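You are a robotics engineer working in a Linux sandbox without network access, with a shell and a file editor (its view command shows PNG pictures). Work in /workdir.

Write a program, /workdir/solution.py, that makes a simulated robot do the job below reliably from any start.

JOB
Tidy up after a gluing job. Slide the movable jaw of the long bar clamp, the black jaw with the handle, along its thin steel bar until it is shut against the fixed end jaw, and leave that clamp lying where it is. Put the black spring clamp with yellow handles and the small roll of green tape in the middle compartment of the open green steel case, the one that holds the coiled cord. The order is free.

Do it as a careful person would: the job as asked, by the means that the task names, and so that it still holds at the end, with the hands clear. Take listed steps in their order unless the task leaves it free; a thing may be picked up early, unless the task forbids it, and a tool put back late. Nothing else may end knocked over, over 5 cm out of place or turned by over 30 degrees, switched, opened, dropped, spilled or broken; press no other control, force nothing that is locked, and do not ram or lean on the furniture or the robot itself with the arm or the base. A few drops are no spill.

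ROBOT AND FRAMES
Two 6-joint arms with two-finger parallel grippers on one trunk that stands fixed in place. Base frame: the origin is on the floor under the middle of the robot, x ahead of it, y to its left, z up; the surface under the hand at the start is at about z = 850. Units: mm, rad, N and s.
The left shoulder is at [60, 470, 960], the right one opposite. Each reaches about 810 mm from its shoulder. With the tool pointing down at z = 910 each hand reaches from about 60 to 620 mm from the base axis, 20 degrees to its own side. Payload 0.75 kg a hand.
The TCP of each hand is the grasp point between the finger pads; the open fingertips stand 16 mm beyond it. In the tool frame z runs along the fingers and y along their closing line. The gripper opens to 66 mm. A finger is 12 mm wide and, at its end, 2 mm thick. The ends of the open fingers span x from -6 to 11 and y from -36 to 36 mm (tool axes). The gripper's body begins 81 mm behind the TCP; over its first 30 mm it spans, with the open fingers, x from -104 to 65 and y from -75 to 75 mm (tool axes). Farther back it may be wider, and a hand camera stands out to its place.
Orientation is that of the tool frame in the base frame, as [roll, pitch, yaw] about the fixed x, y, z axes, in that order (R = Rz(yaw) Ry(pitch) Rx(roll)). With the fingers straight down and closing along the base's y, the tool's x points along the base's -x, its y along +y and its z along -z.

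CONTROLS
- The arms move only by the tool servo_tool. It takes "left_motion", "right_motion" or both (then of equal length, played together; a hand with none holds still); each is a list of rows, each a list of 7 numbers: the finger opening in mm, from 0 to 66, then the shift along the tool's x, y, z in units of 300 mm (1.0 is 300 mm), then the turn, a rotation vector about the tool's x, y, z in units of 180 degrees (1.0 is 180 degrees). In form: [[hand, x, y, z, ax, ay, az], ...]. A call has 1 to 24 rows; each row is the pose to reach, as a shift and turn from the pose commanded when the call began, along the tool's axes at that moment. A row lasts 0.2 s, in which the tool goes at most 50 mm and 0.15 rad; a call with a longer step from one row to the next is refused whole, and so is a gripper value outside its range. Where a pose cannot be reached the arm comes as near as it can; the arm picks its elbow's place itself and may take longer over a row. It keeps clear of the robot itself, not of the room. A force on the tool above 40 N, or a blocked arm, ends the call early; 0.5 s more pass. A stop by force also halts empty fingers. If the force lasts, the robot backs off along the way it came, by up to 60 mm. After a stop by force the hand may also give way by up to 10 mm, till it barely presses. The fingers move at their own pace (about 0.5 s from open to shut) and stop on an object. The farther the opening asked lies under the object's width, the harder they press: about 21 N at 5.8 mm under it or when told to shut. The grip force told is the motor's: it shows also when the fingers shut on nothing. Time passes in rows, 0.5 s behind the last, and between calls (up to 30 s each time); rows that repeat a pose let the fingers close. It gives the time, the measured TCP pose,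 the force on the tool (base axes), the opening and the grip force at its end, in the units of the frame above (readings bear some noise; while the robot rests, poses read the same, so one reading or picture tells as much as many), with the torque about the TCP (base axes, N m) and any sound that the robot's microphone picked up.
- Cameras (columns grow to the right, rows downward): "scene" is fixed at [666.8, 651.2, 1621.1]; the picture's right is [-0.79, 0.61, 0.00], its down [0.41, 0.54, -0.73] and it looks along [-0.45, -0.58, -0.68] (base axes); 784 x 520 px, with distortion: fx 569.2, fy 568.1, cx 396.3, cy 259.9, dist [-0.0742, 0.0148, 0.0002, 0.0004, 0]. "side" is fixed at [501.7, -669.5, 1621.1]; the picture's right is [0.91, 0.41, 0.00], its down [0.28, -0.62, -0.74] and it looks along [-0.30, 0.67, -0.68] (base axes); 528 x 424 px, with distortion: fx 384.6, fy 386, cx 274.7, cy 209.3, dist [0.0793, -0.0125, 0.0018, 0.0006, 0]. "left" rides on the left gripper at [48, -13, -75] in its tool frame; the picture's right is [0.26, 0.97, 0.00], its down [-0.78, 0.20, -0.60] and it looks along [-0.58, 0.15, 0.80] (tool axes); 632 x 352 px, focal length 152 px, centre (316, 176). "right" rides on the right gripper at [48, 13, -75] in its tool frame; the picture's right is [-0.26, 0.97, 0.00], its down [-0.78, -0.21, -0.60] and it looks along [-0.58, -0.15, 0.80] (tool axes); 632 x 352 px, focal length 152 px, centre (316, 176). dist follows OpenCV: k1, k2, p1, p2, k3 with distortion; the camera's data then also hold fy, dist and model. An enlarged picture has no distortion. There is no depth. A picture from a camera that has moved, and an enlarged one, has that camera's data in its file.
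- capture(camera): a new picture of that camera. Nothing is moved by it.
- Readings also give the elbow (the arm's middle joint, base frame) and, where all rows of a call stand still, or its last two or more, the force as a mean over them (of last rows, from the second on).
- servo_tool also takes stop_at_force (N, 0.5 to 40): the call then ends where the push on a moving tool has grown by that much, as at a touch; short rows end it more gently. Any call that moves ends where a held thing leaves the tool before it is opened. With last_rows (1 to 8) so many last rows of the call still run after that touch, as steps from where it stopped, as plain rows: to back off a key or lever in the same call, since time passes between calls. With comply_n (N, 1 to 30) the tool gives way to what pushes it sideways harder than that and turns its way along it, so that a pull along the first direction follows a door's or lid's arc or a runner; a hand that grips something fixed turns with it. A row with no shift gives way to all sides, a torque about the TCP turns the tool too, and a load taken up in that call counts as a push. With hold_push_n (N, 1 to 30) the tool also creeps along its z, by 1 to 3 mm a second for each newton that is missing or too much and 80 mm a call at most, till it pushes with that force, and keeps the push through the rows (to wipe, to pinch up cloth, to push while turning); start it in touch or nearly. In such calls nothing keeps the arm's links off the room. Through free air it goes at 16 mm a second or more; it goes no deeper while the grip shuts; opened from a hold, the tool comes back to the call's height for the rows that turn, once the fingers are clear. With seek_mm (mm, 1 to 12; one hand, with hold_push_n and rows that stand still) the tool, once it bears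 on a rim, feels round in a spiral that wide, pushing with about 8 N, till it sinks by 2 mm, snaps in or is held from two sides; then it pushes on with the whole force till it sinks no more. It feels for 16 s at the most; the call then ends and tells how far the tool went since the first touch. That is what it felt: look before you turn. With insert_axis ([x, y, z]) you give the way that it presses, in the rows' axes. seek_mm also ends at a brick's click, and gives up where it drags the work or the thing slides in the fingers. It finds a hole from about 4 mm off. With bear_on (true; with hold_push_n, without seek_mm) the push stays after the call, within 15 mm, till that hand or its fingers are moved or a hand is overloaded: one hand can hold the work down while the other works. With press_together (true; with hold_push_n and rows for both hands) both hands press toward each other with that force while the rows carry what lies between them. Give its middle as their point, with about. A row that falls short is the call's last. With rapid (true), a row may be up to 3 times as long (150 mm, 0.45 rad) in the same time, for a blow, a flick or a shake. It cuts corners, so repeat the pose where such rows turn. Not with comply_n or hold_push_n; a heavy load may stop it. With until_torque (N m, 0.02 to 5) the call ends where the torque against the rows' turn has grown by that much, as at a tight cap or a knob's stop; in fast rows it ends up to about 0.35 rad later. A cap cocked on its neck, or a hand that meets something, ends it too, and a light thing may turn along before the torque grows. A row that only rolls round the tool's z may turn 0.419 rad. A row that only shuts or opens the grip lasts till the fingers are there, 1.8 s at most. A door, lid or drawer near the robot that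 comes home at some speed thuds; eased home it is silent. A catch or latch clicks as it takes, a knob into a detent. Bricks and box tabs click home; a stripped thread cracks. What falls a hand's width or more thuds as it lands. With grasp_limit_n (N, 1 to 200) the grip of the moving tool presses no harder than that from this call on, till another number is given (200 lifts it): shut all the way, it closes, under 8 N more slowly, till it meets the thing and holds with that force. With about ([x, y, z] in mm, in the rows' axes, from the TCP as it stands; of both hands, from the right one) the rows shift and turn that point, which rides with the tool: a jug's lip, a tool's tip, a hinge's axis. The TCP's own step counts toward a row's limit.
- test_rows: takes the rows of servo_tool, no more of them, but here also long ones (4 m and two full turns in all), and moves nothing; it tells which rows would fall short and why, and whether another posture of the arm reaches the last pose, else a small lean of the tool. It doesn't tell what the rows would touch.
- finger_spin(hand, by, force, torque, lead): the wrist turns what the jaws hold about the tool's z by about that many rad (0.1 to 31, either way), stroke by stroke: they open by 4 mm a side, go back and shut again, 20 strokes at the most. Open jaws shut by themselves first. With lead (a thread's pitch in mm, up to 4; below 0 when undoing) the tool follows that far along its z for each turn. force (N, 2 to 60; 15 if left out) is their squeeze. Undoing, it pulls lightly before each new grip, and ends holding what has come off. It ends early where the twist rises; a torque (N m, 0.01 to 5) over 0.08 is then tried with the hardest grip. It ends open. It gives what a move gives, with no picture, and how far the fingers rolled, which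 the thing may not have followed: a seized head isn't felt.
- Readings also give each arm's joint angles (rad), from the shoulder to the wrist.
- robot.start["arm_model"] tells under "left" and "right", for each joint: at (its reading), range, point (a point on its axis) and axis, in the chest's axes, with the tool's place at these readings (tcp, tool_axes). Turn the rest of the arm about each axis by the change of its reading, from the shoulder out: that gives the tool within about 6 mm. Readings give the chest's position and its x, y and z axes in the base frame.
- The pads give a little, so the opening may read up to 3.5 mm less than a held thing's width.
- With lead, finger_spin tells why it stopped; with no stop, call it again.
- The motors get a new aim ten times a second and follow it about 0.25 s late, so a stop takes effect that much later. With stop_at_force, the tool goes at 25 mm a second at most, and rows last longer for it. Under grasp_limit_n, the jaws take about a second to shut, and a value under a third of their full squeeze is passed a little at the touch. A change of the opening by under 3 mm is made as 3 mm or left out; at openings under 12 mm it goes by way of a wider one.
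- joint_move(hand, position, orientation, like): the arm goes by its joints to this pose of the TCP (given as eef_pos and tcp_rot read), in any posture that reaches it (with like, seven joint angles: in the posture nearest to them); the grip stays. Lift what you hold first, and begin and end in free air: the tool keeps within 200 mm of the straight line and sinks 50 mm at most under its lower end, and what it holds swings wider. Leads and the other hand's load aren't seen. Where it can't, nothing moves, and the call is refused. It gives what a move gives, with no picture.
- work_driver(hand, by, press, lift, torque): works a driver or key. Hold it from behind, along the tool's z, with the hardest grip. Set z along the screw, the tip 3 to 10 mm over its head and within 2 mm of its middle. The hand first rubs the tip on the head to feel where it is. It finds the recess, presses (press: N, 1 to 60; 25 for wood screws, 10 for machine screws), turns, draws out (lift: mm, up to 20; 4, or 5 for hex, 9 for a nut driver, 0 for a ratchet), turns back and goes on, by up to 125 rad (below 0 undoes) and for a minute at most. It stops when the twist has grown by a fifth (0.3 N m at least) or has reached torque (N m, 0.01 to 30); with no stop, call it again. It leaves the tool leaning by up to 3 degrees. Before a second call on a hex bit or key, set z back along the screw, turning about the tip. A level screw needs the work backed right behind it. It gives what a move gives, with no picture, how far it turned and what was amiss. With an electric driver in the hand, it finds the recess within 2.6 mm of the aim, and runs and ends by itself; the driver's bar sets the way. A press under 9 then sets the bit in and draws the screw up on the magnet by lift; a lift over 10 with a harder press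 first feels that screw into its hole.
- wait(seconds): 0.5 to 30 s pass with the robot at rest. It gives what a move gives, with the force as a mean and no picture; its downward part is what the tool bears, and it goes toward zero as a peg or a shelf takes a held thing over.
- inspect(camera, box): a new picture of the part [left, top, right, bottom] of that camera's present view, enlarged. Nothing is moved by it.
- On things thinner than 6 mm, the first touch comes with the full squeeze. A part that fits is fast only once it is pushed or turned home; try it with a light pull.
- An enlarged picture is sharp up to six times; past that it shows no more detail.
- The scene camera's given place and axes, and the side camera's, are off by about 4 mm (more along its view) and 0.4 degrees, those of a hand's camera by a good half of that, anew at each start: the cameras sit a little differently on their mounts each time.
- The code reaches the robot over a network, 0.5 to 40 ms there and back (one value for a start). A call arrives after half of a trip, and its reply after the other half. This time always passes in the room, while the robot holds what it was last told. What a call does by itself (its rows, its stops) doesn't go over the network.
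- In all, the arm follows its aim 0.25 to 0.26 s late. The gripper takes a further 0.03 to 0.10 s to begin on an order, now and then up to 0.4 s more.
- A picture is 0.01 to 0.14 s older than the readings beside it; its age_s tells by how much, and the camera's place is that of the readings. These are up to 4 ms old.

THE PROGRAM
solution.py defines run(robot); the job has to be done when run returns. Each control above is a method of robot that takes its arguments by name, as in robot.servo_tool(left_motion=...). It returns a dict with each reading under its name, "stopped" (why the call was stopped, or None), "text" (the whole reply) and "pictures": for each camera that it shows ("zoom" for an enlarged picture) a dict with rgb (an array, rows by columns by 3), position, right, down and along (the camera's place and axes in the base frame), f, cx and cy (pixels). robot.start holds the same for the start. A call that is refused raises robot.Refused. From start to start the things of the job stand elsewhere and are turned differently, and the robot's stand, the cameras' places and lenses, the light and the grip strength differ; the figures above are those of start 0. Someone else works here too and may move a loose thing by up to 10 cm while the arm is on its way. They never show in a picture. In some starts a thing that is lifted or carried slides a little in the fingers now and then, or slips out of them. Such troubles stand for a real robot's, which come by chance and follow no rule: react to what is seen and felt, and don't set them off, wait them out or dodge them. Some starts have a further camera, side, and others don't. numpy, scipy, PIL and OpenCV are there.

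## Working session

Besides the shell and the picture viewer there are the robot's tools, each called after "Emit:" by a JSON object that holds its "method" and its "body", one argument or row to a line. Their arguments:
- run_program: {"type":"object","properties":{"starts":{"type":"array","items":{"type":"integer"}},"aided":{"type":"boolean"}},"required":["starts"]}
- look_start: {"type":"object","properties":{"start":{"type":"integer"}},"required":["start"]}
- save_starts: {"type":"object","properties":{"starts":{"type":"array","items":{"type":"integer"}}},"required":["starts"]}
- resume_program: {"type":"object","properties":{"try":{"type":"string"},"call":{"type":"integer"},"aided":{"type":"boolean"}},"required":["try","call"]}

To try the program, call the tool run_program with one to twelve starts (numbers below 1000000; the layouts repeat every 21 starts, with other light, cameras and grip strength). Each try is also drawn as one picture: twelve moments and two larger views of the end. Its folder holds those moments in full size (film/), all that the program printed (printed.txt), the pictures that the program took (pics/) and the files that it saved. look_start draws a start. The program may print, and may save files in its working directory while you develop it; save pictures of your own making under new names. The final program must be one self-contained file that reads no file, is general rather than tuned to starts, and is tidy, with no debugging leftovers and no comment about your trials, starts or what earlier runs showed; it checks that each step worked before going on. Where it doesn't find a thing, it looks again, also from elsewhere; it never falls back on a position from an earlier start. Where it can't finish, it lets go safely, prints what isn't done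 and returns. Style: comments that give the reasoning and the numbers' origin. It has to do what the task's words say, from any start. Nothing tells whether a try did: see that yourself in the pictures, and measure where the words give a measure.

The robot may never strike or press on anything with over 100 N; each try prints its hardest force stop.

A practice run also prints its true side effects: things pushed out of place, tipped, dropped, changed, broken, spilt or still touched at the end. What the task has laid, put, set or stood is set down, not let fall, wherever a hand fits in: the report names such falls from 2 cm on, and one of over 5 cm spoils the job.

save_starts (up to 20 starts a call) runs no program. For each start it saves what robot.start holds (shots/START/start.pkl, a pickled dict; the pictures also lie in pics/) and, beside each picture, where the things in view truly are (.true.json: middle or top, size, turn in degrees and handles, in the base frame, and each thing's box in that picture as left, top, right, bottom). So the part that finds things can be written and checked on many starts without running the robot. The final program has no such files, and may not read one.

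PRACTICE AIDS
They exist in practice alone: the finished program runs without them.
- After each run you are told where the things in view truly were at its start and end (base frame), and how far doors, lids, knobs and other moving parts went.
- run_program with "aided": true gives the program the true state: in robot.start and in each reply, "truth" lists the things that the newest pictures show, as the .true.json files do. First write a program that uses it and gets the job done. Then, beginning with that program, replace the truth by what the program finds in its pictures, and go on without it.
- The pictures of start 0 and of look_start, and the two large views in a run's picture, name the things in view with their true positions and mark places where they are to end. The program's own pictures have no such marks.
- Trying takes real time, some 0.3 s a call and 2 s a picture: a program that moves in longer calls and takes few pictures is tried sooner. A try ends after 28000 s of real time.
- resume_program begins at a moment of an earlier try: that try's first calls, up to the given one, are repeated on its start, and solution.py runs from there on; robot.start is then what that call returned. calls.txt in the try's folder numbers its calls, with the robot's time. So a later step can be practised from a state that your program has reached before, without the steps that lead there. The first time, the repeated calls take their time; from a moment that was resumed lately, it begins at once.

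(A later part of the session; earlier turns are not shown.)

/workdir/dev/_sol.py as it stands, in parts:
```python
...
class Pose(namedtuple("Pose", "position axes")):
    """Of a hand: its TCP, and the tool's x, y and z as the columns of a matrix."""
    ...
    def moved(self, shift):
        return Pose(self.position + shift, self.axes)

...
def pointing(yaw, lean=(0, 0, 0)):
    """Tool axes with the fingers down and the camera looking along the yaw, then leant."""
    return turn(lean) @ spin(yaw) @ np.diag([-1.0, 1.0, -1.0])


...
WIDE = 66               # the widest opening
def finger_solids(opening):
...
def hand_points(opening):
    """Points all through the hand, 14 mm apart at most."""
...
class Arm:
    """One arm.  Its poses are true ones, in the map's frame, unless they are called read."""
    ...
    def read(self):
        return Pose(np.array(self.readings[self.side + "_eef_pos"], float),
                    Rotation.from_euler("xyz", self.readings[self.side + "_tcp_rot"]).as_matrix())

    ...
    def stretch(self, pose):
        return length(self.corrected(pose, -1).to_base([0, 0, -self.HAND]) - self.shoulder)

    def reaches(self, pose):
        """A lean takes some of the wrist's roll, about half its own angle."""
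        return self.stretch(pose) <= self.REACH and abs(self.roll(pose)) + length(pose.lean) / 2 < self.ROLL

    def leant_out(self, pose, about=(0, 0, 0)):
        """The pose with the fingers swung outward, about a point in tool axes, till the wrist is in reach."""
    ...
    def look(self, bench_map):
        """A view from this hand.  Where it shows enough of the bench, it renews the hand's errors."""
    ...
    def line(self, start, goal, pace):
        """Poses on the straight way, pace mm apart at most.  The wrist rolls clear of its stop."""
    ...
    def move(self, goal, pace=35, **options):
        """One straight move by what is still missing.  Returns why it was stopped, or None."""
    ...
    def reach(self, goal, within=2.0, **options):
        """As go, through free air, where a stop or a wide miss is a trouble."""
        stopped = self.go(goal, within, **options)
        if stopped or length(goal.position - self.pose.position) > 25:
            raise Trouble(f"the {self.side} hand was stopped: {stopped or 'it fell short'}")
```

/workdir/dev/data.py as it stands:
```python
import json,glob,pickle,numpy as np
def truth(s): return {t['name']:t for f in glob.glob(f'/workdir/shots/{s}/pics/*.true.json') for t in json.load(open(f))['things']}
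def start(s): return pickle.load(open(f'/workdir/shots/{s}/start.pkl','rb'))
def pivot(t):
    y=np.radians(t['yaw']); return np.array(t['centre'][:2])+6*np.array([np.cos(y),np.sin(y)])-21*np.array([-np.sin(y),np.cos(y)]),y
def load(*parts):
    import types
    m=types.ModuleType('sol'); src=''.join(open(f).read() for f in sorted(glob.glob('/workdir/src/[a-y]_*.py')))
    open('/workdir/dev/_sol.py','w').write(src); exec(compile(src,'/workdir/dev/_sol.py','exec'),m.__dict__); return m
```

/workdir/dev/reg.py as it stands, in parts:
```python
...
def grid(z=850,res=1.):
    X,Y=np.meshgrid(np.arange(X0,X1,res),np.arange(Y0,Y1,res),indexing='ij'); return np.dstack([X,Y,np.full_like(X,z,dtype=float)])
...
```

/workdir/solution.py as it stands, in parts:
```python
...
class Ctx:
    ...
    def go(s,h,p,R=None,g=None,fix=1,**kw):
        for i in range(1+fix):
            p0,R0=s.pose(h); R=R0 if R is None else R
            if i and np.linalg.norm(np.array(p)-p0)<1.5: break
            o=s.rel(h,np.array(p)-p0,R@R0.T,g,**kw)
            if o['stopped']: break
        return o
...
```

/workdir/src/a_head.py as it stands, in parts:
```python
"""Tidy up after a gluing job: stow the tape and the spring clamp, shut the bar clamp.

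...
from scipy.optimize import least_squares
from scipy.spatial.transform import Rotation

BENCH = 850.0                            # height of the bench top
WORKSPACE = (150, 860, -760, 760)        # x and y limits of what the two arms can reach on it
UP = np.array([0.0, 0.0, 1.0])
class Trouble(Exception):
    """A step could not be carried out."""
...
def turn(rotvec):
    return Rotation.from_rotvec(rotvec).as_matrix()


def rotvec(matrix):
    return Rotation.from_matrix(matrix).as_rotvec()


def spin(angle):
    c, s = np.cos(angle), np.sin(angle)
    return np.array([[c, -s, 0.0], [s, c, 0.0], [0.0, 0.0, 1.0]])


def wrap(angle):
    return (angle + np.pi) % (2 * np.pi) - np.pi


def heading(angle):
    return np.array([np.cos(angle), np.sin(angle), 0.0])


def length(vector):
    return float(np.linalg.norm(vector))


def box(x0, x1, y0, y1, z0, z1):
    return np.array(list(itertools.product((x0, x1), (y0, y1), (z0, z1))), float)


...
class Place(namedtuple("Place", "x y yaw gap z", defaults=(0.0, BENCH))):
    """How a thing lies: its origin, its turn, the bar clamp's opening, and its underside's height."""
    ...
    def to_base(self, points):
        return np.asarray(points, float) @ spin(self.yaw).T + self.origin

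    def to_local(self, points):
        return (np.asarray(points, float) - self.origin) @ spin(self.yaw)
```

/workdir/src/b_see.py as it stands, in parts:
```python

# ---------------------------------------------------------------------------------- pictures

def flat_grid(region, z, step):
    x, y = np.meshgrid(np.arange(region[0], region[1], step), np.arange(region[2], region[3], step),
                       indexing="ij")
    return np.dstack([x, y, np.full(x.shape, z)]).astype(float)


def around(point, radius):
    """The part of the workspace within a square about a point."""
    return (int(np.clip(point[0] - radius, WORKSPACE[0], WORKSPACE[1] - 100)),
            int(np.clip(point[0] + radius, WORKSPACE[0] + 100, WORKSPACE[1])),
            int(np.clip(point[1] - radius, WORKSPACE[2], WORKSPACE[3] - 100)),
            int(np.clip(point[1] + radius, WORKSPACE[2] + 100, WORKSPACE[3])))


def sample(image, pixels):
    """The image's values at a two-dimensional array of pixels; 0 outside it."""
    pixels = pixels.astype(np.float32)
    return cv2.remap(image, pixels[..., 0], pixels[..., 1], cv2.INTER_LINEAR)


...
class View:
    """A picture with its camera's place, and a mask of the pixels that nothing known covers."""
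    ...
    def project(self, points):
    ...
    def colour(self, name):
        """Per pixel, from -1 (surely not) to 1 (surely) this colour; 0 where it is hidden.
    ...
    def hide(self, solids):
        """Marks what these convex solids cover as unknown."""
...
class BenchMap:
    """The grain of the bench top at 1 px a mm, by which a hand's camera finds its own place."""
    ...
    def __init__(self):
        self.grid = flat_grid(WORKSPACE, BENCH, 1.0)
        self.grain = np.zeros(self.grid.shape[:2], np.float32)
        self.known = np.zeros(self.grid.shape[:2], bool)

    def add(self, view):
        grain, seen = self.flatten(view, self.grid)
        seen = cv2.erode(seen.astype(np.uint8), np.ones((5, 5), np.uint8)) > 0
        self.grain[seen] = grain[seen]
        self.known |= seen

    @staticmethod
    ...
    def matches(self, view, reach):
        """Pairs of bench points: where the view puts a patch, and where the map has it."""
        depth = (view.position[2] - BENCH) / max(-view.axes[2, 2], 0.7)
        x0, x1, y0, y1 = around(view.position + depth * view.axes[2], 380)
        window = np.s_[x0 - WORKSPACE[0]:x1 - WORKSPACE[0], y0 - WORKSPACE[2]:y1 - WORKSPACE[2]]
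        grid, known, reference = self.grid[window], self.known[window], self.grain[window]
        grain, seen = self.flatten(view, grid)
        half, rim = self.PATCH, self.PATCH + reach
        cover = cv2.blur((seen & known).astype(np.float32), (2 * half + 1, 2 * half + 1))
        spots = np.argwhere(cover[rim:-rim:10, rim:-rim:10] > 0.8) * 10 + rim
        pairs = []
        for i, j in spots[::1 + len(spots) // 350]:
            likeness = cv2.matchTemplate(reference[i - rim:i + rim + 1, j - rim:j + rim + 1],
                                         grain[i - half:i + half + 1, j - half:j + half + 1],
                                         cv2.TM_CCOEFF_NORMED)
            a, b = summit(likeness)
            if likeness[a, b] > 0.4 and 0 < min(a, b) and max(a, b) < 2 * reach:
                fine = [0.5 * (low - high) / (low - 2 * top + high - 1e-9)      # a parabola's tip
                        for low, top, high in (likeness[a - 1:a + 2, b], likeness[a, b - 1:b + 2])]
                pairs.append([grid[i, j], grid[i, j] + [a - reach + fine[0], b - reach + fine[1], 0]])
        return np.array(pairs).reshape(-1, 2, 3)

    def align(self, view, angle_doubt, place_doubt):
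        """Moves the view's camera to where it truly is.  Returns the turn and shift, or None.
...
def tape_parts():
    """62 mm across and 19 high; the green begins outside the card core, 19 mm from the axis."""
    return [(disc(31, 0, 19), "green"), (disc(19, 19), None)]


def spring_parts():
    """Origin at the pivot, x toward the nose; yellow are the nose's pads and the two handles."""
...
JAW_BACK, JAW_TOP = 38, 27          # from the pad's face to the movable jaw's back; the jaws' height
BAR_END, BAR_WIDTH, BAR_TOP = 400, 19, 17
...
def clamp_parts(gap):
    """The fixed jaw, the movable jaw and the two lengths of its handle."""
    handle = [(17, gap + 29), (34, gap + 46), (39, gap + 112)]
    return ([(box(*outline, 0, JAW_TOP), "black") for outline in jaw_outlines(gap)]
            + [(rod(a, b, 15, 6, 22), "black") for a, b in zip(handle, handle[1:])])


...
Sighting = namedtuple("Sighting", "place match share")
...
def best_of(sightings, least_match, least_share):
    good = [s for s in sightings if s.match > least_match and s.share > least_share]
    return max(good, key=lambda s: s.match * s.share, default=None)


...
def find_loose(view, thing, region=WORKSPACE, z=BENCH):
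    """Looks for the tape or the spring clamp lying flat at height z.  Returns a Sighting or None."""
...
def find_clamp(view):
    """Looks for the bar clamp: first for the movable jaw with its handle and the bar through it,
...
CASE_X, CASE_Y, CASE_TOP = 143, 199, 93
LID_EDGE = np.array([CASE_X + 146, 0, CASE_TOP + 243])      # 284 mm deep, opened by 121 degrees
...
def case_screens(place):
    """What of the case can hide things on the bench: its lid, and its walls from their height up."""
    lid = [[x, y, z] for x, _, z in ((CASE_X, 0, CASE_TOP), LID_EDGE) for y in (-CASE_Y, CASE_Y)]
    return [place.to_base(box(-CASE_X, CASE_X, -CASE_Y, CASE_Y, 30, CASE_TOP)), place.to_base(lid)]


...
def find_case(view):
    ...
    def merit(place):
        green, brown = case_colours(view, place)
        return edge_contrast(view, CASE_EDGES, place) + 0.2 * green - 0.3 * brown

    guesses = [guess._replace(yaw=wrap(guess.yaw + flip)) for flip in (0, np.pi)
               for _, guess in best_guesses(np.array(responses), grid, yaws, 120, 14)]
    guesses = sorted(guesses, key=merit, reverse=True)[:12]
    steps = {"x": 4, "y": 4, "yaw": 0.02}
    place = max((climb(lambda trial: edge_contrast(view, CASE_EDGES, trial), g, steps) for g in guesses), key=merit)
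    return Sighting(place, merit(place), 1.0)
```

View /workdir/dev/h.png

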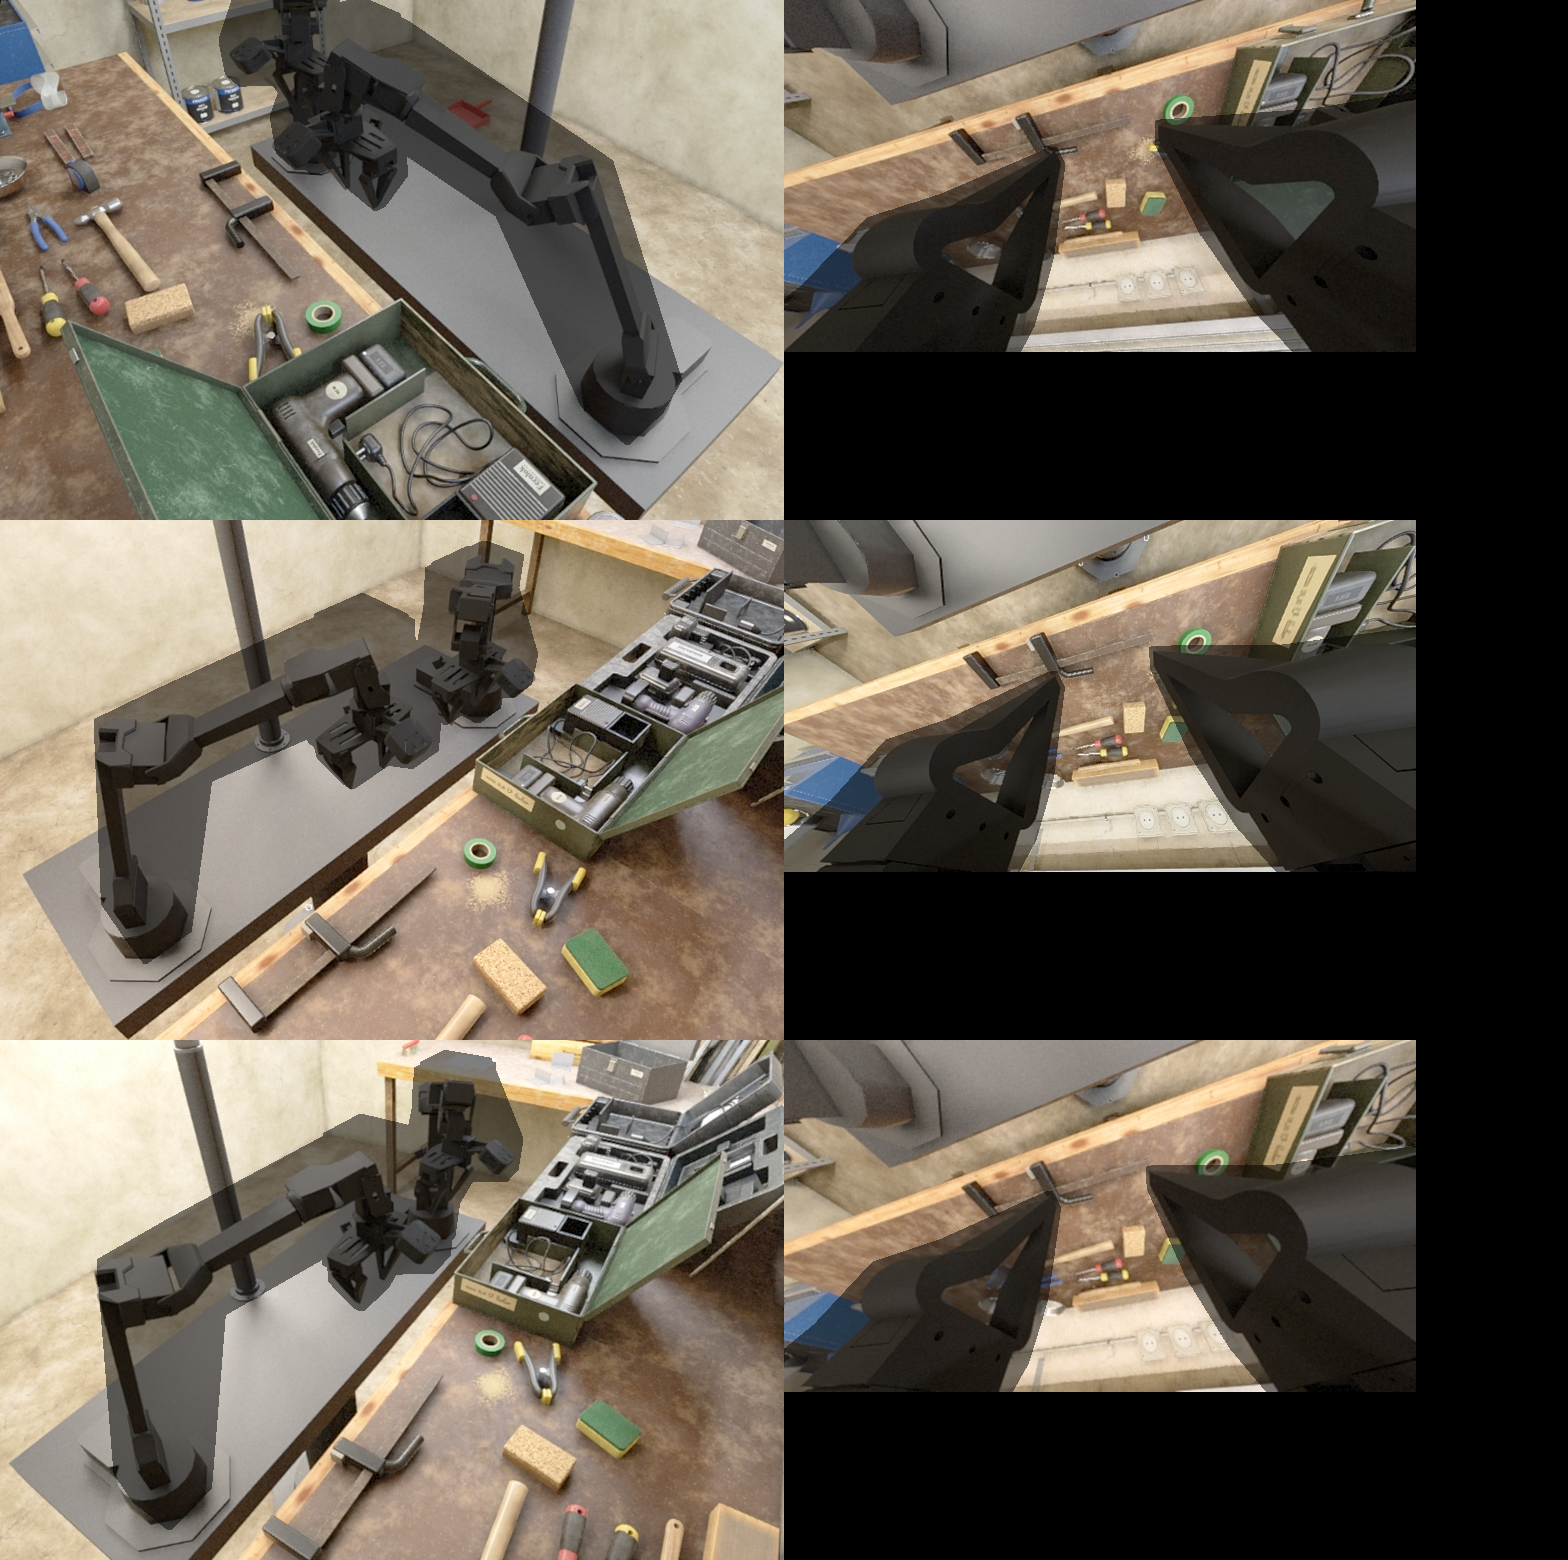

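```bash
cd /workdir; cat > src/d_plan.py <<'E'


# ---------------------------------------------------------------------------------- planning

Block = namedtuple("Block", "origin axes low high")

# Unknown things on the bench (a cork block, a sponge, tools) stand up to 35 mm high.
ODDMENTS = Block(np.zeros(3), np.eye(3), np.array([-2e3, -2e3, 0]), np.array([2e3, 2e3, BENCH + 35]))

# The middle compartment in the case's frame: x from and to, y from and to; its floor is 4 mm up.
BAY, BAY_FLOOR = (-140, 61, -83, 87), 4


def blocks_of(place, solids):
    return [Block(place.origin, spin(place.yaw), points.min(0), points.max(0)) for points in solids]


def case_blocks(place):
    """The walls, the carrying handle, what lies around the middle compartment, and the lid."""
    x0, x1, y0, y1 = BAY
    solids = [box(side * CASE_X, side * (CASE_X - 3), -CASE_Y, CASE_Y, 0, CASE_TOP) for side in (-1, 1)]
    solids += [box(-CASE_X, CASE_X, side * CASE_Y, side * (CASE_Y - 3), 0, CASE_TOP) for side in (-1, 1)]
    solids += [box(x0 - 45, x0, -70, 70, 0, 70), box(x0, CASE_X, -CASE_Y, y0, 0, 65),
               box(x1, CASE_X, y0, y1, 0, 65), box(x0, CASE_X, y1, CASE_Y, 0, 80)]
    hinge = np.array([CASE_X, 0, CASE_TOP])
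    span = LID_EDGE - hinge
    lid = Block(place.to_base(hinge), spin(place.yaw) @ turn([0, -np.arctan2(span[2], span[0]), 0]),
                np.array([0, -CASE_Y, -5]), np.array([length(span), CASE_Y, 20]))
    return blocks_of(place, solids) + [lid]


def clamp_blocks(place):
    bar = box(-BAR_WIDTH / 2, BAR_WIDTH / 2, 0, BAR_END, 0, BAR_TOP)
    return blocks_of(place, [points for points, _ in clamp_parts(place.gap)] + [bar])


def clearance(points, blocks):
    """The least distance from any of the points to any of the blocks; 0 if one is inside."""
    least = np.inf
    for origin, axes, low, high in blocks:
        local = (points - origin) @ axes
        least = min(least, ((local - np.clip(local, low, high)) ** 2).sum(1).min())
    return np.sqrt(least)


HOVER = 33              # above a grip the fingertips pass 10 mm over the tallest thing of the job


class Grip(namedtuple("Grip", "pose opening width")):
    """A hand's pose in a thing's own frame, the opening it comes with, and the width it should feel."""

    def at(self, place, above=0.0):
        """The hand's pose on the thing, or higher by the way that leads out between the fingers."""
        axes = spin(place.yaw) @ self.pose.axes
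        way = UP - axes[2, 1] * axes[:, 1]
        return Pose(place.to_base(self.pose.position) + above * way / way[2], axes)

    def taken(self, place, pose):
        """The grip as it is, with the thing at this place and the hand at that pose."""
        return self._replace(pose=Pose(place.to_local(pose.position), spin(-place.yaw) @ pose.axes))

    def place(self, pose):
        """Where the thing is with the hand at this pose."""
        yaw = pose.yaw - self.pose.yaw
        x, y, z = pose.position - spin(yaw) @ self.pose.position
        return Place(x, y, yaw, z=z)


def grips_at(spot, closing, opening, width, pitches, rolls):
    """Grips with the middle of the pads over a spot, closing along the given heading, either way
    round.  They pitch about the closing line and roll across it; the fingertips stay 4 mm up."""
    grips = []
    for yaw, pitch, roll in itertools.product(closing + np.array([-0.5, 0.5]) * np.pi, pitches, rolls):
        axes = pointing(yaw, roll * heading(closing - np.pi / 2) + pitch * heading(closing))
        position = np.append(spot, 0.0) - 10 * axes[:, 2]
        position[2] = 4 - (finger_solids(opening)[0][::2] @ axes.T)[:, 2].min()
        position[2] = max(position[2], 4 - (finger_solids(opening)[4][::2] @ axes.T)[:, 2].min())
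        grips.append(Grip(Pose(position, axes), opening, width))
    return grips


def tape_grips():
    """By the wall, one finger in the 30 mm hole: that leaves room to roll but hardly to pitch."""
    return [grip for angle in np.radians(np.arange(0, 360, 20))
            for grip in grips_at(23 * heading(angle)[:2], angle, 34, 16, (-0.15, 0, 0.15),
                                 np.arange(-0.5, 0.51, 0.1))]


def spring_grips():
    """Across both legs by the pivot, where they are parallel and a squeeze doesn't open them.  A hand
    that leans over the handles, which spread, grips nearer the nose.  Where none of that can be
    reached, one leg will do, and lets the hand roll as well."""
    grips = [grip for pitch in np.arange(-0.8, 0.81, 0.1)
             for grip in grips_at((10 + 18 * max(-pitch, 0), 0), np.pi / 2, WIDE, 54, [pitch], (-0.12, 0, 0.12))]
    for side in (-1, 1):
        grips += grips_at((-22, 25 * side), np.pi / 2 - 0.19 * side, 32, 13,
                          np.arange(-0.6, 0.61, 0.2), (-0.5, -0.35, 0.35, 0.5))
    return grips


# Each loose thing has its berths in the case's frame.
Loose = namedtuple("Loose", "name parts colours least_share round grips berths")
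TAPE = Loose("tape", tape_parts(), ["green"], 0.45, True, tape_grips(),
             [Place(-50, 42, yaw, z=BAY_FLOOR + 12) for yaw in np.radians(np.arange(0, 360, 20))])
SPRING = Loose("spring clamp", spring_parts(), ["yellow", "black"], 0.7, False, spring_grips(),
               [Place(-44, -20, 0.0, z=BAY_FLOOR + 10)])


def body_of(thing):
    return np.vstack([points for points, _ in thing.parts])


def awkwardness(arm, grip, place, blocks):
    """What a grip at a place costs, in radians of lean; infinite out of reach or with under 5 mm of room."""
    poses = [grip.at(place), grip.at(place, HOVER)]
    if not all(arm.reaches(pose) for pose in poses):
        return np.inf
    local = hand_points(grip.opening)
    points = np.vstack([pose.to_base(local) for pose in poses])
    palm = poses[0].to_base(local[local[:, 2] < -30])
    room = min(clearance(points, blocks), palm[:, 2].min() - BENCH - 10)
    if room < 5:
        return np.inf
    return length(grip.pose.lean) + 0.03 * abs(arm.roll(poses[0])) + 0.6 * max(1 - room / 25, 0)


def cheapest(choices, cost, bound):
    """The choice of least cost, or None.  The bound of a choice is a quick floor under its cost."""
    best, least = None, np.inf
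    for floor, k in sorted((bound(choice), k) for k, choice in enumerate(choices)):
        if floor >= least:
            break
        value = cost(choices[k])
        if value < least:
            best, least = choices[k], value
    return best
E
cat > src/e_job.py <<'E'


# --------------------------------------------------------------------------------------- job

TOUCH = 12              # N: the joints' friction alone can show as some 10 N on the way down
ATTEMPTS = 8


class Job:
    def __init__(self, robot):
        self.robot = robot
        self.readings = dict(robot.start)
        self.arms = [Arm(robot, side, self.readings) for side in ("left", "right")]
        self.map = BenchMap()
        self.overview = None        # the latest view of the scene camera
        self.case = self.clamp = None
        self.places = {}            # of the loose things, while they are known and not in the case
        self.failed = []            # hand poses at which a grip came to nothing

    # ----------------------------------------------------------------------------- getting about

    def blocks(self, but=None):
        blocks = case_blocks(self.case) if self.case else []
        if self.clamp and but != "bar clamp":
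            blocks += clamp_blocks(self.clamp)
        for thing in (TAPE, SPRING):
            if thing.name in self.places and thing.name != but:
                blocks += blocks_of(self.places[thing.name], [body_of(thing)])
        return blocks

    def travel(self, arm, goal, load=None):
        """Up, across and down to the goal, no higher than the hand and its load need.  The 22 mm of
        room are for the arm's sag; beside the lid there may be only less."""
        points = hand_points(round(max(arm.opening, arm.width)))
        if load is not None:
            points = np.vstack([points, load])
        start, blocks = arm.pose, self.blocks() + [ODDMENTS]
        heights = np.arange(min(start.position[2], goal.position[2]), BENCH + 300, 15)
        for room, height in itertools.product((22, 8), heights):
            corners = [arm.leant_out(pose.moved(max(height - pose.position[2], 0) * UP)) for pose in (start, goal)]
            if all(clearance(pose.to_base(points), blocks) > room for pose in [corners[0]] + arm.line(*corners, 25)):
                break
        else:
            raise Trouble("there is no free way for the hand")
        pace = 40 if load is None else 25
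        for corner, end in zip(corners, (start, goal)):
            if corner.position[2] > end.position[2] + 3:
                arm.reach(corner, within=5, pace=pace)
        arm.reach(goal, within=3, pace=pace)

    def withdraw(self, arms=None):
        """Takes the hands back over the robot's own stand, out of the way and out of the view."""
        for arm in arms or self.arms:
            rest = Pose(np.array([130.0, 230.0 * arm.sign, BENCH + 250]), pointing(0.0))
            if length(rest.position - arm.pose.position) > 30:
                self.travel(arm, rest)

    # ------------------------------------------------------------------------------------ looking

    def screened(self, picture):
        screens = [solid for arm in self.arms for solid in arm.solids()]
        return View(picture).hide(screens + (case_screens(self.case) if self.case else []))

    def fixed_views(self):
        self.withdraw()
        self.overview = self.screened(self.robot.capture(camera="scene")["pictures"]["scene"])
        self.map.add(self.overview)
        yield self.overview
        if "side" in self.robot.start["pictures"]:
            view = self.screened(self.robot.capture(camera="side")["pictures"]["side"])
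            self.map.align(view, 0.012, 6)
            yield view

    def enlarge(self, point):
        """Sharpens the map some 200 mm around a point, for a hand that comes close."""
        size = np.array(self.overview.free.shape[::-1])
        half = size * min(230 * self.overview.focal[0] / length(point - self.overview.position) / size[0], 0.5)
        middle = np.clip(self.overview.project(point), half, size - half)
        window = [int(edge) for edge in np.r_[middle - half, middle + half]]
        self.map.add(self.screened(self.robot.inspect(camera="scene", box=window)["pictures"]["zoom"]))

    def overlook(self, arm, point, distance):
        """A hand's view down on a point, which then lies in the part that its fingers leave free."""
        in_sight = np.array([26.0, 0.0, distance])
        axes = pointing(arm.bearing(point))
        arm.opening = WIDE
        self.travel(arm, arm.leant_out(Pose(point - axes @ in_sight, axes), in_sight))
        return arm.look(self.map)

    def views(self):
        """Ever more views of the bench: from the fixed cameras, then from the hands."""
        yield from self.fixed_views()
        for bearing, radius, arm in itertools.product((0.9, 0.2), (600, 300, 450, 750), self.arms):
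            point = arm.shoulder + radius * heading(-arm.sign * bearing)
            point[2] = BENCH
            try:
                self.withdraw([other for other in self.arms if other is not arm])
                view = self.overlook(arm, point, 250)
            except Trouble:
                continue
            yield view.hide(case_screens(self.case) if self.case else [])

    def search(self, finder, name):
        for view in self.views():
            sighting = finder(view)
            if sighting:
                return sighting.place
        raise Trouble(f"the {name} is nowhere to be seen")

    def survey(self):
        """Finds the case, and notes whatever else is in plain view, to keep clear of it."""
        self.case = self.search(find_case, "case")
        for view in self.fixed_views():
            if self.clamp is None:
                sighting = find_clamp(view)
                self.clamp = sighting and sighting.place
            for thing in (TAPE, SPRING):
                sighting = thing.name not in self.places and find_loose(view, thing)
                if sighting:
                    self.places[thing.name] = sighting.place
        for place in self.places.values():
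            self.enlarge(place.origin)

    def clutter(self, points):
        """From 0 to 1, how much of the bench under these points wasn't seen to be bare."""
        ground = np.c_[points[:, :2], np.full(len(points), BENCH + 10)]
        return float(1 - sample(self.overview.colour("bare"), self.overview.project(ground[None])).mean()) / 2

    # ----------------------------------------------------------------------------- loose things

    def berth(self, arm, thing, grip):
        """The thing's place in the middle compartment that suits this grip best, or None."""
        blocks = self.blocks(but=thing.name)
        places = [Place(*self.case.to_base([b.x, b.y, 0])[:2], self.case.yaw + b.yaw, z=BENCH + b.z)
                  for b in thing.berths]
        loosened = grip._replace(opening=round(min(grip.width + 12, WIDE)))
        return cheapest(places, lambda place: awkwardness(arm, loosened, place, blocks), lambda _: 0)

    def landing(self, arm, thing, grip):
        """A bare spot from which the hand nearer to the case can take the thing upright, or None.
        It lies between things that stand on the bench, and so it is on the bench itself."""
        start, blocks, body = self.places[thing.name], self.blocks(but=thing.name), body_of(thing)
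        standing = [start.to_base(body)] + [low_or_high @ axes.T + origin for origin, axes, *ends in blocks
                                            if axes[2, 2] == 1 for low_or_high in ends]
        sides = ConvexHull(np.vstack(standing)[:, :2]).equations
        shoulder = min((other.shoulder for other in self.arms), key=lambda s: length(s - self.case.origin))
        spots = [spot for spot in flat_grid(WORKSPACE, BENCH, 25).reshape(-1, 3)
                 if length((spot - shoulder)[:2]) < 540 and (sides @ [*spot[:2], 1]).max() < -40]
        places = [Place(x, y, yaw) for x, y, _ in spots for yaw in start.yaw + np.radians(np.arange(0, 360, 20))]

        def way(place):
            return length(place.origin - start.origin) / 1000 + 0.05 * abs(wrap(place.yaw - start.yaw))

        def cost(place):
            points = place.to_base(body)
            room = clearance(points, blocks)
            if room < 15 or (points[:, :2] @ sides[:, :2].T + sides[:, 2]).max() > -15:
                return np.inf
            return way(place) + self.clutter(points) + 8 / room + awkwardness(arm, grip, place, blocks)

        return cheapest(places, cost, lambda place: way(place) + length(grip.pose.lean))

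    def plan(self, thing):
        """An arm, a grip and a goal: the compartment, which only a nearly upright hand fits into,
        or else a spot on the way to it."""
        place, blocks = self.places[thing.name], self.blocks(but=thing.name)
        choices = [(arm, grip) for arm in self.arms for grip in thing.grips]

        def lean(choice):
            return length(choice[1].pose.lean)

        def cost(choice):
            arm, grip = choice
            value = awkwardness(arm, grip, place, blocks)
            if value < np.inf:
                pose = grip.at(place)
                value += 0.3 * self.clutter(pose.to_base(box(-8, 12, -1, 1, 15, 15) * [1, grip.opening / 2 + 8, 1]))
                value += 0.3 * sum(length(pose.position - old.position) < 15
                                   and length(rotvec(pose.axes @ old.axes.T)) < 0.4 for old in self.failed)
                value += 0.5 * (grip.width < 15)
            return value

        near = [choice for choice in choices if lean(choice) < 0.21
                and length(choice[0].shoulder - self.case.origin) < Arm.REACH]
        for group, goal_for in ((near, self.berth), (choices, self.landing)):
            for _ in range(6):
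                choice = cheapest(group, cost, lean)
                if choice is None:
                    break
                goal = goal_for(choice[0], thing, choice[1])
                if goal:
                    return *choice, goal
                group = [other for other in group if other is not choice]
        raise Trouble(f"no hand can get at the {thing.name}")

    def pick(self, arm, thing, grip):
        """Closes in on the thing by sight and takes hold of it.  Returns the grip as it came out."""
        place = self.places[thing.name]
        arm.opening = grip.opening
        self.travel(arm, arm.leant_out(grip.at(place, HOVER).moved(45 * UP)))
        planned = place
        for _ in range(5):
            view = arm.look(self.map)
            sighting = (best_of([fit_loose(view, thing, place)], 0.55, 0.25)
                        or find_loose(view, thing, around(place.origin, 200), place.z))
            if sighting is None:
                del self.places[thing.name]
                raise Trouble(f"the {thing.name} isn't where it was")
            place = self.places[thing.name] = sighting.place
            if length(place.origin - planned.origin) > 25 or abs(wrap(place.yaw - planned.yaw)) > 0.2:
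                raise Trouble(f"the {thing.name} lies elsewhere now")
            if length((grip.at(place, HOVER).position - arm.pose.position) * [1, 1, 0.3]) < 3:
                break
            arm.reach(grip.at(place, HOVER))
        self.take(arm, grip, place)
        del self.places[thing.name]
        return grip.taken(place, arm.pose)

    def take(self, arm, grip, place):
        """From just above, lowers the fingers round a thing and shuts them on it."""
        goal = grip.at(place)
        self.failed.append(goal)
        arm.go(goal, pace=12, stop_at_force=TOUCH)
        if length(goal.position - arm.pose.position) > 7:
            raise Trouble("the fingers didn't get down round it")
        arm.grip(0)
        if abs(arm.width - grip.width) > 5:
            arm.grip(grip.opening)
            raise Trouble("the fingers didn't close on it as they should")
        self.failed.pop()

    def put(self, arm, thing, grip, goal):
        """Carries the held thing to the goal, sets it down and lets go."""
        load = (body_of(thing) - grip.pose.position) @ grip.pose.axes
        over_case = clearance(goal.origin[None], case_blocks(self.case)) < 100 and goal.z > BENCH
        height = BENCH + CASE_TOP + 25 - goal.z if over_case else 55
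        self.travel(arm, arm.leant_out(grip.at(goal).moved(height * UP)), load)
        view = arm.look(self.map)
        sighting = best_of([fit_loose(view, thing, grip.place(arm.pose))], 0.5, 0.25)
        if sighting:                # it may have slid in the fingers
            grip = grip.taken(sighting.place, arm.pose)
        if arm.width < 5:
            raise Trouble(f"the {thing.name} slipped out of the fingers")
        arm.go(grip.at(goal).moved(30 * UP), tries=2, pace=20, stop_at_force=TOUCH)
        arm.go(grip.at(goal), tries=2, pace=10, stop_at_force=TOUCH)
        if grip.place(arm.pose).z > goal.z + (25 if over_case else 10):
            raise Trouble(f"the {thing.name} met something on its way down")
        self.release(arm)

    def release(self, arm):
        """Opens just enough not to push at anything, and draws the fingers out the way they came."""
        arm.grip(arm.width + 12)
        pose = arm.pose
        arm.go(Grip(pose, 0, 0).at(Place(0, 0, 0, z=0), HOVER + 10), within=4, pace=15)

    def is_stowed(self, thing):
        arm = min(self.arms, key=lambda arm: length(arm.shoulder - self.case.origin))
        x0, x1, y0, y1 = BAY
        view = self.overlook(arm, self.case.to_base([(x0 + x1) / 2, (y0 + y1) / 2, 30]), 190)
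        step = 2.0
        pixels = view.project(self.case.to_base(flat_grid(BAY, 35, step)))
        area = (sample(view.colour(thing.colours[0]), pixels) > 0.5).sum() * step ** 2
        return area > 500

    def stow(self, thing):
        for _ in range(ATTEMPTS):
            try:
                if thing.name not in self.places:
                    if self.is_stowed(thing):
                        return
                    self.places[thing.name] = self.search(lambda view: find_loose(view, thing), thing.name)
                    self.enlarge(self.places[thing.name].origin)
                arm, grip, goal = self.plan(thing)
                self.withdraw([other for other in self.arms if other is not arm])
                grip = self.pick(arm, thing, grip)
                self.put(arm, thing, grip, goal)
                if goal.z == BENCH:
                    self.places[thing.name] = goal
            except Trouble as trouble:
                print(f"Trying again: {trouble}.")
        raise Trouble("it didn't work out")

    # ------------------------------------------------------------------------------ the bar clamp

    def sight_clamp(self):
        """Measures the bar clamp from straight above its jaws.  Returns the arm that looked."""
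        if self.clamp is None:
            self.clamp = self.search(find_clamp, "bar clamp")
        jaws = self.clamp.to_base([-30, self.clamp.gap / 2 + 20, JAW_TOP])
        arm = min(self.arms, key=lambda arm: length(arm.shoulder - jaws))
        self.withdraw([other for other in self.arms if other is not arm])
        sighting = find_clamp(self.overlook(arm, jaws, 130))
        self.clamp = sighting and sighting.place
        if sighting is None:
            raise Trouble("the bar clamp isn't where it was")
        return arm

    def settle_over(self, arm, grip):
        """Brings a hand over its place on the bar clamp, by the bench's grain."""
        arm.opening = grip.opening
        self.travel(arm, arm.leant_out(grip.at(self.clamp, HOVER).moved(25 * UP)))
        arm.look(self.map)
        arm.reach(grip.at(self.clamp, HOVER))

    def slide_jaw(self, pusher):
        holder = next(arm for arm in self.arms if arm is not pusher)
        blocks = self.blocks(but="bar clamp")
        holds = [grip for back in (30, 60, 90) for grip in
                 grips_at((0, BAR_END - back), 0.0, 50, BAR_WIDTH, np.arange(-0.8, 0.81, 0.1), (-0.15, 0, 0.15))]
        hold = cheapest(holds, lambda grip: awkwardness(holder, grip, self.clamp, blocks),
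                        lambda grip: length(grip.pose.lean))
        pushes = grips_at((-34, self.clamp.gap + JAW_BACK + 22), np.pi / 2, 0, 0, np.arange(-0.6, 0.61, 0.1), [0])
        push = cheapest(pushes, lambda grip: awkwardness(pusher, grip, self.clamp, blocks),
                        lambda grip: length(grip.pose.lean))
        if hold is None or push is None:
            raise Trouble("the hands can't both get at the bar clamp")
        self.settle_over(holder, hold)
        self.take(holder, hold, self.clamp)
        self.settle_over(pusher, push)
        start = push.at(self.clamp).moved(4 * UP)
        if pusher.go(start, pace=12, stop_at_force=TOUCH):
            raise Trouble("the pushing fingers met something on their way down")
        way = -heading(self.clamp.yaw + np.pi / 2)
        home = self.clamp.gap + 22 - 9
        held_at = holder.pose.position
        for stroke in np.r_[np.linspace(0, home - 8, 4)[1:], np.arange(home - 3, home + 25, 5)]:
            stopped = pusher.move(start.moved(stroke * way), pace=8, stop_at_force=20)
            if stopped or (holder.pose.position - held_at) @ way > 2.5:
                break
        pusher.go(pusher.pose.moved(-12 * way), within=4, pace=10)
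        pusher.go(pusher.pose.moved(50 * UP), within=6)
        self.release(holder)

    def shut_clamp(self):
        self.enlarge(self.clamp.to_base([40, BAR_END - 60, 0]))
        self.enlarge(self.clamp.to_base([40, 80, 0]))
        for _ in range(3):
            pusher = self.sight_clamp()
            if self.clamp.gap < 3:
                return
            self.slide_jaw(pusher)
        raise Trouble("it didn't work out")


def run(robot):
    job = Job(robot)
    job.survey()
    for what, step in (("tape", lambda: job.stow(TAPE)), ("spring", lambda: job.stow(SPRING)), ("clamp", job.shut_clamp)):
        try:
            step()
        except Trouble as trouble:
            print("Not done:", what, trouble)
    job.withdraw()
E
sed -i 's/^from scipy.spatial.transform import Rotation/from scipy.spatial import ConvexHull\nfrom scipy.spatial.transform import Rotation/' src/a_head.py
python3 - <<'E'
p='/workdir/src/b_see.py'; s=open(p).read()
s=s.replace('''        self.known = np.zeros(self.grid.shape[:2], bool)
''','''        self.focal = np.zeros(self.grid.shape[:2])      # of the sharpest view so far; 0 if unseen
''').replace('''        seen = cv2.erode(seen.astype(np.uint8), np.ones((5, 5), np.uint8)) > 0
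        self.grain[seen] = grain[seen]
        self.known |= seen
''','''        better = (cv2.erode(seen.astype(np.uint8), np.ones((5, 5), np.uint8)) > 0) & (view.focal[0] >= self.focal)
        self.grain[better], self.focal[better] = grain[better], view.focal[0]
''').replace("self.grid[window], self.known[window], self.grain[window]","self.grid[window], self.focal[window] > 0, self.grain[window]")
s=s.replace("    return Sighting(place, merit(place), 1.0)","    return best_of([Sighting(place, merit(place), 1.0)], 0.4, 0)")
open(p,'w').write(s)
p='/workdir/src/d_plan.py'; s=open(p).read()
s=s.replace('''        position[2] = 4 - (finger_solids(opening)[0][::2] @ axes.T)[:, 2].min()
        position[2] = max(position[2], 4 - (finger_solids(opening)[4][::2] @ axes.T)[:, 2].min())
''','''        position[2] = 4 - (tips @ axes.T)[:, 2].min()
''').replace('''    grips = []
    for yaw, pitch, roll''','''    grips, tips = [], np.vstack(finger_solids(opening))
    tips = tips[tips[:, 2] > 0]
    for yaw, pitch, roll''')
open(p,'w').write(s)
E
cat > src/z_debug.py <<'E'


# ======== development hooks (not part of the final program)
import time as _time, pickle as _pickle
np.set_printoptions(precision=1, suppress=True, linewidth=200)
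_T = {}; _V = []; _LOG = open("log.txt", "w")
def _p(*a):
    _LOG.write(" ".join(str(x) for x in a) + "\n"); _LOG.flush()
_print = print
def print(*a):
    _print(*a); _p("PRINT", *a)
def _f(x):
    if isinstance(x, Sighting): return f"S({_f(x.place)} m={x.match:.2f} sh={x.share:.2f})"
    if isinstance(x, Place): return f"P({x.x:.1f},{x.y:.1f},{np.degrees(x.yaw):.1f}d,g{x.gap:.1f},z{x.z:.0f})"
    if isinstance(x, Pose): return f"[{x.position} yaw {np.degrees(x.yaw):.0f} lean {np.degrees(x.lean[:2])}]"
    if isinstance(x, Grip): return f"G({_f(x.pose)} o{x.opening} w{x.width})"
    if isinstance(x, Arm): return x.side
    if isinstance(x, Loose): return x.name
    if isinstance(x, tuple): return " ".join(_f(y) for y in x)
    if isinstance(x, (View, list)) or callable(x): return ""
    if isinstance(x, np.ndarray) and x.size > 6: return ""
    return str(x)
def _truth():
    out = []
    for n in ("insulating tape", "spring clamp", "bar clamp", "bar clamp jaw", "box charger plug"):
        t = _T.get(n)
        if t: out.append(n[:14] + " " + " ".join(f"{k}={v}" for k, v in t.items() if k in ("centre", "yaw", "now", "tilt", "size")))
    return " | ".join(out)
def _wrap(owner, name, truth=False):
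    get = owner.__getitem__ if isinstance(owner, dict) else lambda n: getattr(owner, n)
    f = get(name)
    def g(*a, **k):
        t = _time.process_time()
        try: r = f(*a, **k)
        except Trouble as e:
            _p("  !", name, e); raise
        _p("  *", name, _f(tuple(x for x in a if not isinstance(x, Job))), "->", _f(r), f"{_time.process_time()-t:.1f}s")
        if truth and _T: _p("    truth", _truth())
        return r
    owner.__setitem__(name, g) if isinstance(owner, dict) else setattr(owner, name, g)
for _n in ("find_loose", "find_clamp", "find_case"): _wrap(globals(), _n)
for _n in ("plan", "pick", "take", "put", "release", "is_stowed", "sight_clamp", "slide_jaw"): _wrap(Job, _n, True)
_fit = fit_loose
def fit_loose(view, thing, place):
    r = _fit(view, thing, place)
    import sys
    if sys._getframe(1).f_code.co_name in ("pick", "put", "refit"): _p("  * fit", _f(place), "->", _f(r))
    return r
_move = Arm.move
def _mv(self, goal, pace=35, **k):
    a = self.pose.position; r = _move(self, goal, pace, **k); rd = self.readings
    other = "right" if self.side == "left" else "left"
    _p(f"mv {self.side[0]} t={rd['time_s']:.1f} by {goal.position-a} to {_f(goal)} err {self.pose.position-goal.position} {np.degrees(length(rotvec(goal.axes@self.pose.axes.T))):.1f}d",
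       "F", np.array(rd[self.side+"_contact_force"]), "w", self.width, f"q7 {rd[self.side+'_joint angles'][6]:.2f} st {self.stretch(self.pose):.0f}", r or "",
       "REACH" if "reach" in rd["text"] else "", ("oth %s" % np.array(rd[other+"_eef_pos"])) if k.get("stop_at_force", 0) > 15 else "",
       *[l for l in rd["text"].split("\n") if "sound" in l.lower() or "heard" in l.lower()])
    return r
Arm.move = _mv
_grip = Arm.grip
def _gr(self, o):
    _grip(self, o); _p(f"grip {self.side[0]} {o:.1f} -> {self.width} {self.readings[self.side+'_grip_force']}", _f(self.pose))
Arm.grip = _gr
_look = Arm.look
def _lk(self, m):
    a = self.pose; v = _look(self, m); b = self.pose
    _p(f"look {self.side[0]} #{len(_V)} fix={self.last_fix is not None and length(self.last_fix.position-self.read.position)<.5} d {b.position-a.position} {np.degrees(rotvec(b.axes@a.axes.T))} off {self.offset} tw {np.degrees(self.twist)}")
    _V.append(dict(rgb=v.rgb, position=v.position.copy(), axes=v.axes.copy(), focal=v.focal, centre=v.centre, free=v.free > 0, pose=tuple(b), truth=dict(_T)))
    return v
Arm.look = _lk
class _Spy:
    def __init__(s, r):
        s._r = r; s.start = r.start; s.Refused = r.Refused
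        for t in r.start.get("truth", []): _T[t["name"]] = t
    def __getattr__(s, n):
        def call(**k):
            o = getattr(s._r, n)(**k)
            for t in o.get("truth", []): _T[t["name"]] = t
            return o
        return call
_run = run
def run(robot):
    try: _run(_Spy(robot))
    finally:
        _p("END", _truth()); _pickle.dump(_V, open("views.pkl", "wb"))
E
cat > build.sh <<'E'
#!/bin/sh
# build.sh [debug]
cd /workdir; cat src/[a-y]_*.py > solution.py; [ "$1" = debug ] && cat src/z_debug.py >> solution.py; python3 -m py_compile solution.py; wc -l solution.py
E
chmod +x build.sh; ./build.sh debug
cd dev; cat > t_plan.py <<'E'
from data import *
import time,sys
S=load(); np.set_printoptions(precision=1,suppress=True)
class R: pass
for s in eval(sys.argv[1]):
    r=R(); r.start=start(s); T=truth(s); off=np.array(T['steel case middle bay']['top'][:2])-[367,355]
    j=S.Job(r); j.case=S.Place(*(off+[406,350]),0); j.clamp=S.Place(*(off+[345,-470]),0,135)
    j.overview=j.screened(r.start['pictures']['scene'])
    j.places={'tape':S.Place(*T['insulating tape']['centre'][:2],0),'spring clamp':S.Place(*pivot(T['spring clamp'])[0],pivot(T['spring clamp'])[1])}
    out=f'{s} {off}'
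    for th in (S.TAPE,S.SPRING):
        for k in range(3):
            t=time.time()
            try: arm,g,goal=j.plan(th)
            except S.Trouble as e: out+=' FAIL '+str(e); break
            p=j.places[th.name]
            out+=f' | {th.name[0]} ({p.x:.0f},{p.y:.0f},{np.degrees(p.yaw):.0f}) {arm.side[0]} w{g.width} lean{np.degrees(S.length(g.pose.lean)):.0f} c{S.awkwardness(arm,g,p,j.blocks(th.name)):.2f} {time.time()-t:.0f}s'
            if goal.z>850: out+=f' bay c{S.awkwardness(arm,g,goal,j.blocks(th.name)):.2f}'; break
            j.places[th.name]=goal
        del j.places[th.name]
    print(out,flush=True)
E
python3 t_plan.py "range(21)"
```

```text
1369 solution.py
0 [0. 0.] | t (351,42,0) l w16 lean0 c0.00 0s bay c0.17 | s (452,36,-110) l w54 lean7 c0.15 0s bay c0.57
1 [ 0. 50.] | t (387,68,0) l w16 lean0 c0.03 0s bay c0.21 | s (539,84,-74) l w54 lean19 c0.34 1s | s (425,90,6) l w54 lean0 c0.03 0s bay c0.32
2 [ 0. 50.] | t (394,115,0) l w16 lean0 c0.00 0s bay c0.16 | s (521,88,-63) l w54 lean13 c0.25 1s | s (350,65,-23) l w54 lean0 c0.02 0s bay c0.32
3 [0. 0.] | t (303,91,0) l w16 lean6 c0.16 1s bay c0.21 | s (457,87,151) l w13 lean23 c0.41 1s | s (375,40,151) l w54 lean0 c0.01 0s bay c0.40
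4 [50.  0.] | t (433,77,0) l w16 lean0 c0.04 0s bay c0.17 | s (542,-11,180) r w54 lean29 c0.54 1s | s (350,15,240) l w54 lean0 c0.03 0s bay c0.33
5 [100. 100.] | t (382,157,0) l w16 lean0 c0.01 0s bay c0.16 | s (592,106,-49) l w54 lean29 c0.51 1s | s (475,140,11) l w54 lean0 c0.03 0s bay c0.32
6 [ 0. 50.] | t (313,126,0) l w16 lean0 c0.05 0s bay c0.21 | s (479,135,152) l w13 lean23 c0.40 1s | s (425,90,492) l w54 lean0 c0.00 0s bay c0.40
7 [0. 0.] | t (315,-21,0) l w16 lean0 c0.02 0s bay c0.17 | s (559,33,56) l w13 lean20 c0.40 1s | s (375,40,136) l w54 lean0 c0.01 0s bay c0.40
8 [0. 0.] | t (279,-19,0) l w16 lean0 c0.01 0s bay c0.20 | s (487,30,39) r w54 lean34 c0.61 1s | s (400,65,39) l w54 lean9 c0.35 0s bay c0.70
9 [50.  0.] | t (391,-37,0) l w16 lean6 c0.13 0s bay c0.28 | s (553,-29,-19) r w13 lean20 c0.38 0s | s (400,65,1) l w54 lean7 c0.19 0s bay c0.57
10 [0. 0.] | t (347,79,0) l w16 lean0 c0.13 0s bay c0.17 | s (452,14,-56) l w54 lean17 c0.30 1s | s (350,15,-16) l w54 lean0 c0.02 0s bay c0.33
11 [0. 0.] | t (286,100,0) l w16 lean10 c0.25 1s bay c0.26 | s (434,15,-136) l w54 lean7 c0.16 0s bay c0.57
12 [50. 50.] | t (446,8,0) l w16 lean6 c0.13 0s bay c0.28 | s (576,76,126) l w54 lean24 c0.43 1s | s (425,90,186) l w54 lean0 c0.03 0s bay c0.40
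13 [50. 50.] | t (344,93,0) l w16 lean0 c0.01 0s bay c0.21 | s (541,54,122) l w54 lean17 c0.31 1s | s (400,65,202) l w54 lean0 c0.04 0s bay c0.40
14 [0. 0.] | t (289,84,0) l w16 lean6 c0.11 0s bay c0.21 | s (458,12,-98) r w54 lean13 c0.25 1s | s (325,15,202) l w54 lean0 c0.04 0s bay c0.40
15 [ 0. 50.] | t (437,37,0) l w16 lean0 c0.25 0s bay c0.16 | s (501,93,-90) l w54 lean7 c0.15 0s bay c0.57
16 [0. 0.] | t (360,27,0) l w16 lean0 c0.01 0s bay c0.17 | s (525,24,-53) l w54 lean29 c0.50 1s | s (375,40,7) l w54 lean0 c0.03 0s bay c0.33
17 [ 0. 50.] | t (415,86,0) l w16 lean0 c0.00 0s bay c0.16 | s (542,135,172) l w13 lean40 c0.78 1s | s (400,65,512) l w54 lean0 c0.01 0s bay c0.40
18 [50. 50.] | t (418,87,0) l w16 lean0 c0.00 0s bay c0.16 | s (568,30,-26) l w54 lean35 c0.62 1s | s (400,65,-26) l w54 lean0 c0.01 0s bay c0.32
19 [ 0. 50.] | t (299,37,0) l w16 lean0 c0.00 0s bay c0.21 | s (485,25,-73) l w54 lean19 c0.34 1s | s (400,65,-73) l w54 lean0 c0.01 0s bay c0.32
20 [50. 50.] | t (378,46,0) l w16 lean0 c0.00 0s bay c0.16 | s (589,128,-1) l w54 lean35 c1.05 1s | s (450,115,19) l w54 lean9 c0.36 0s bay c0.63
```

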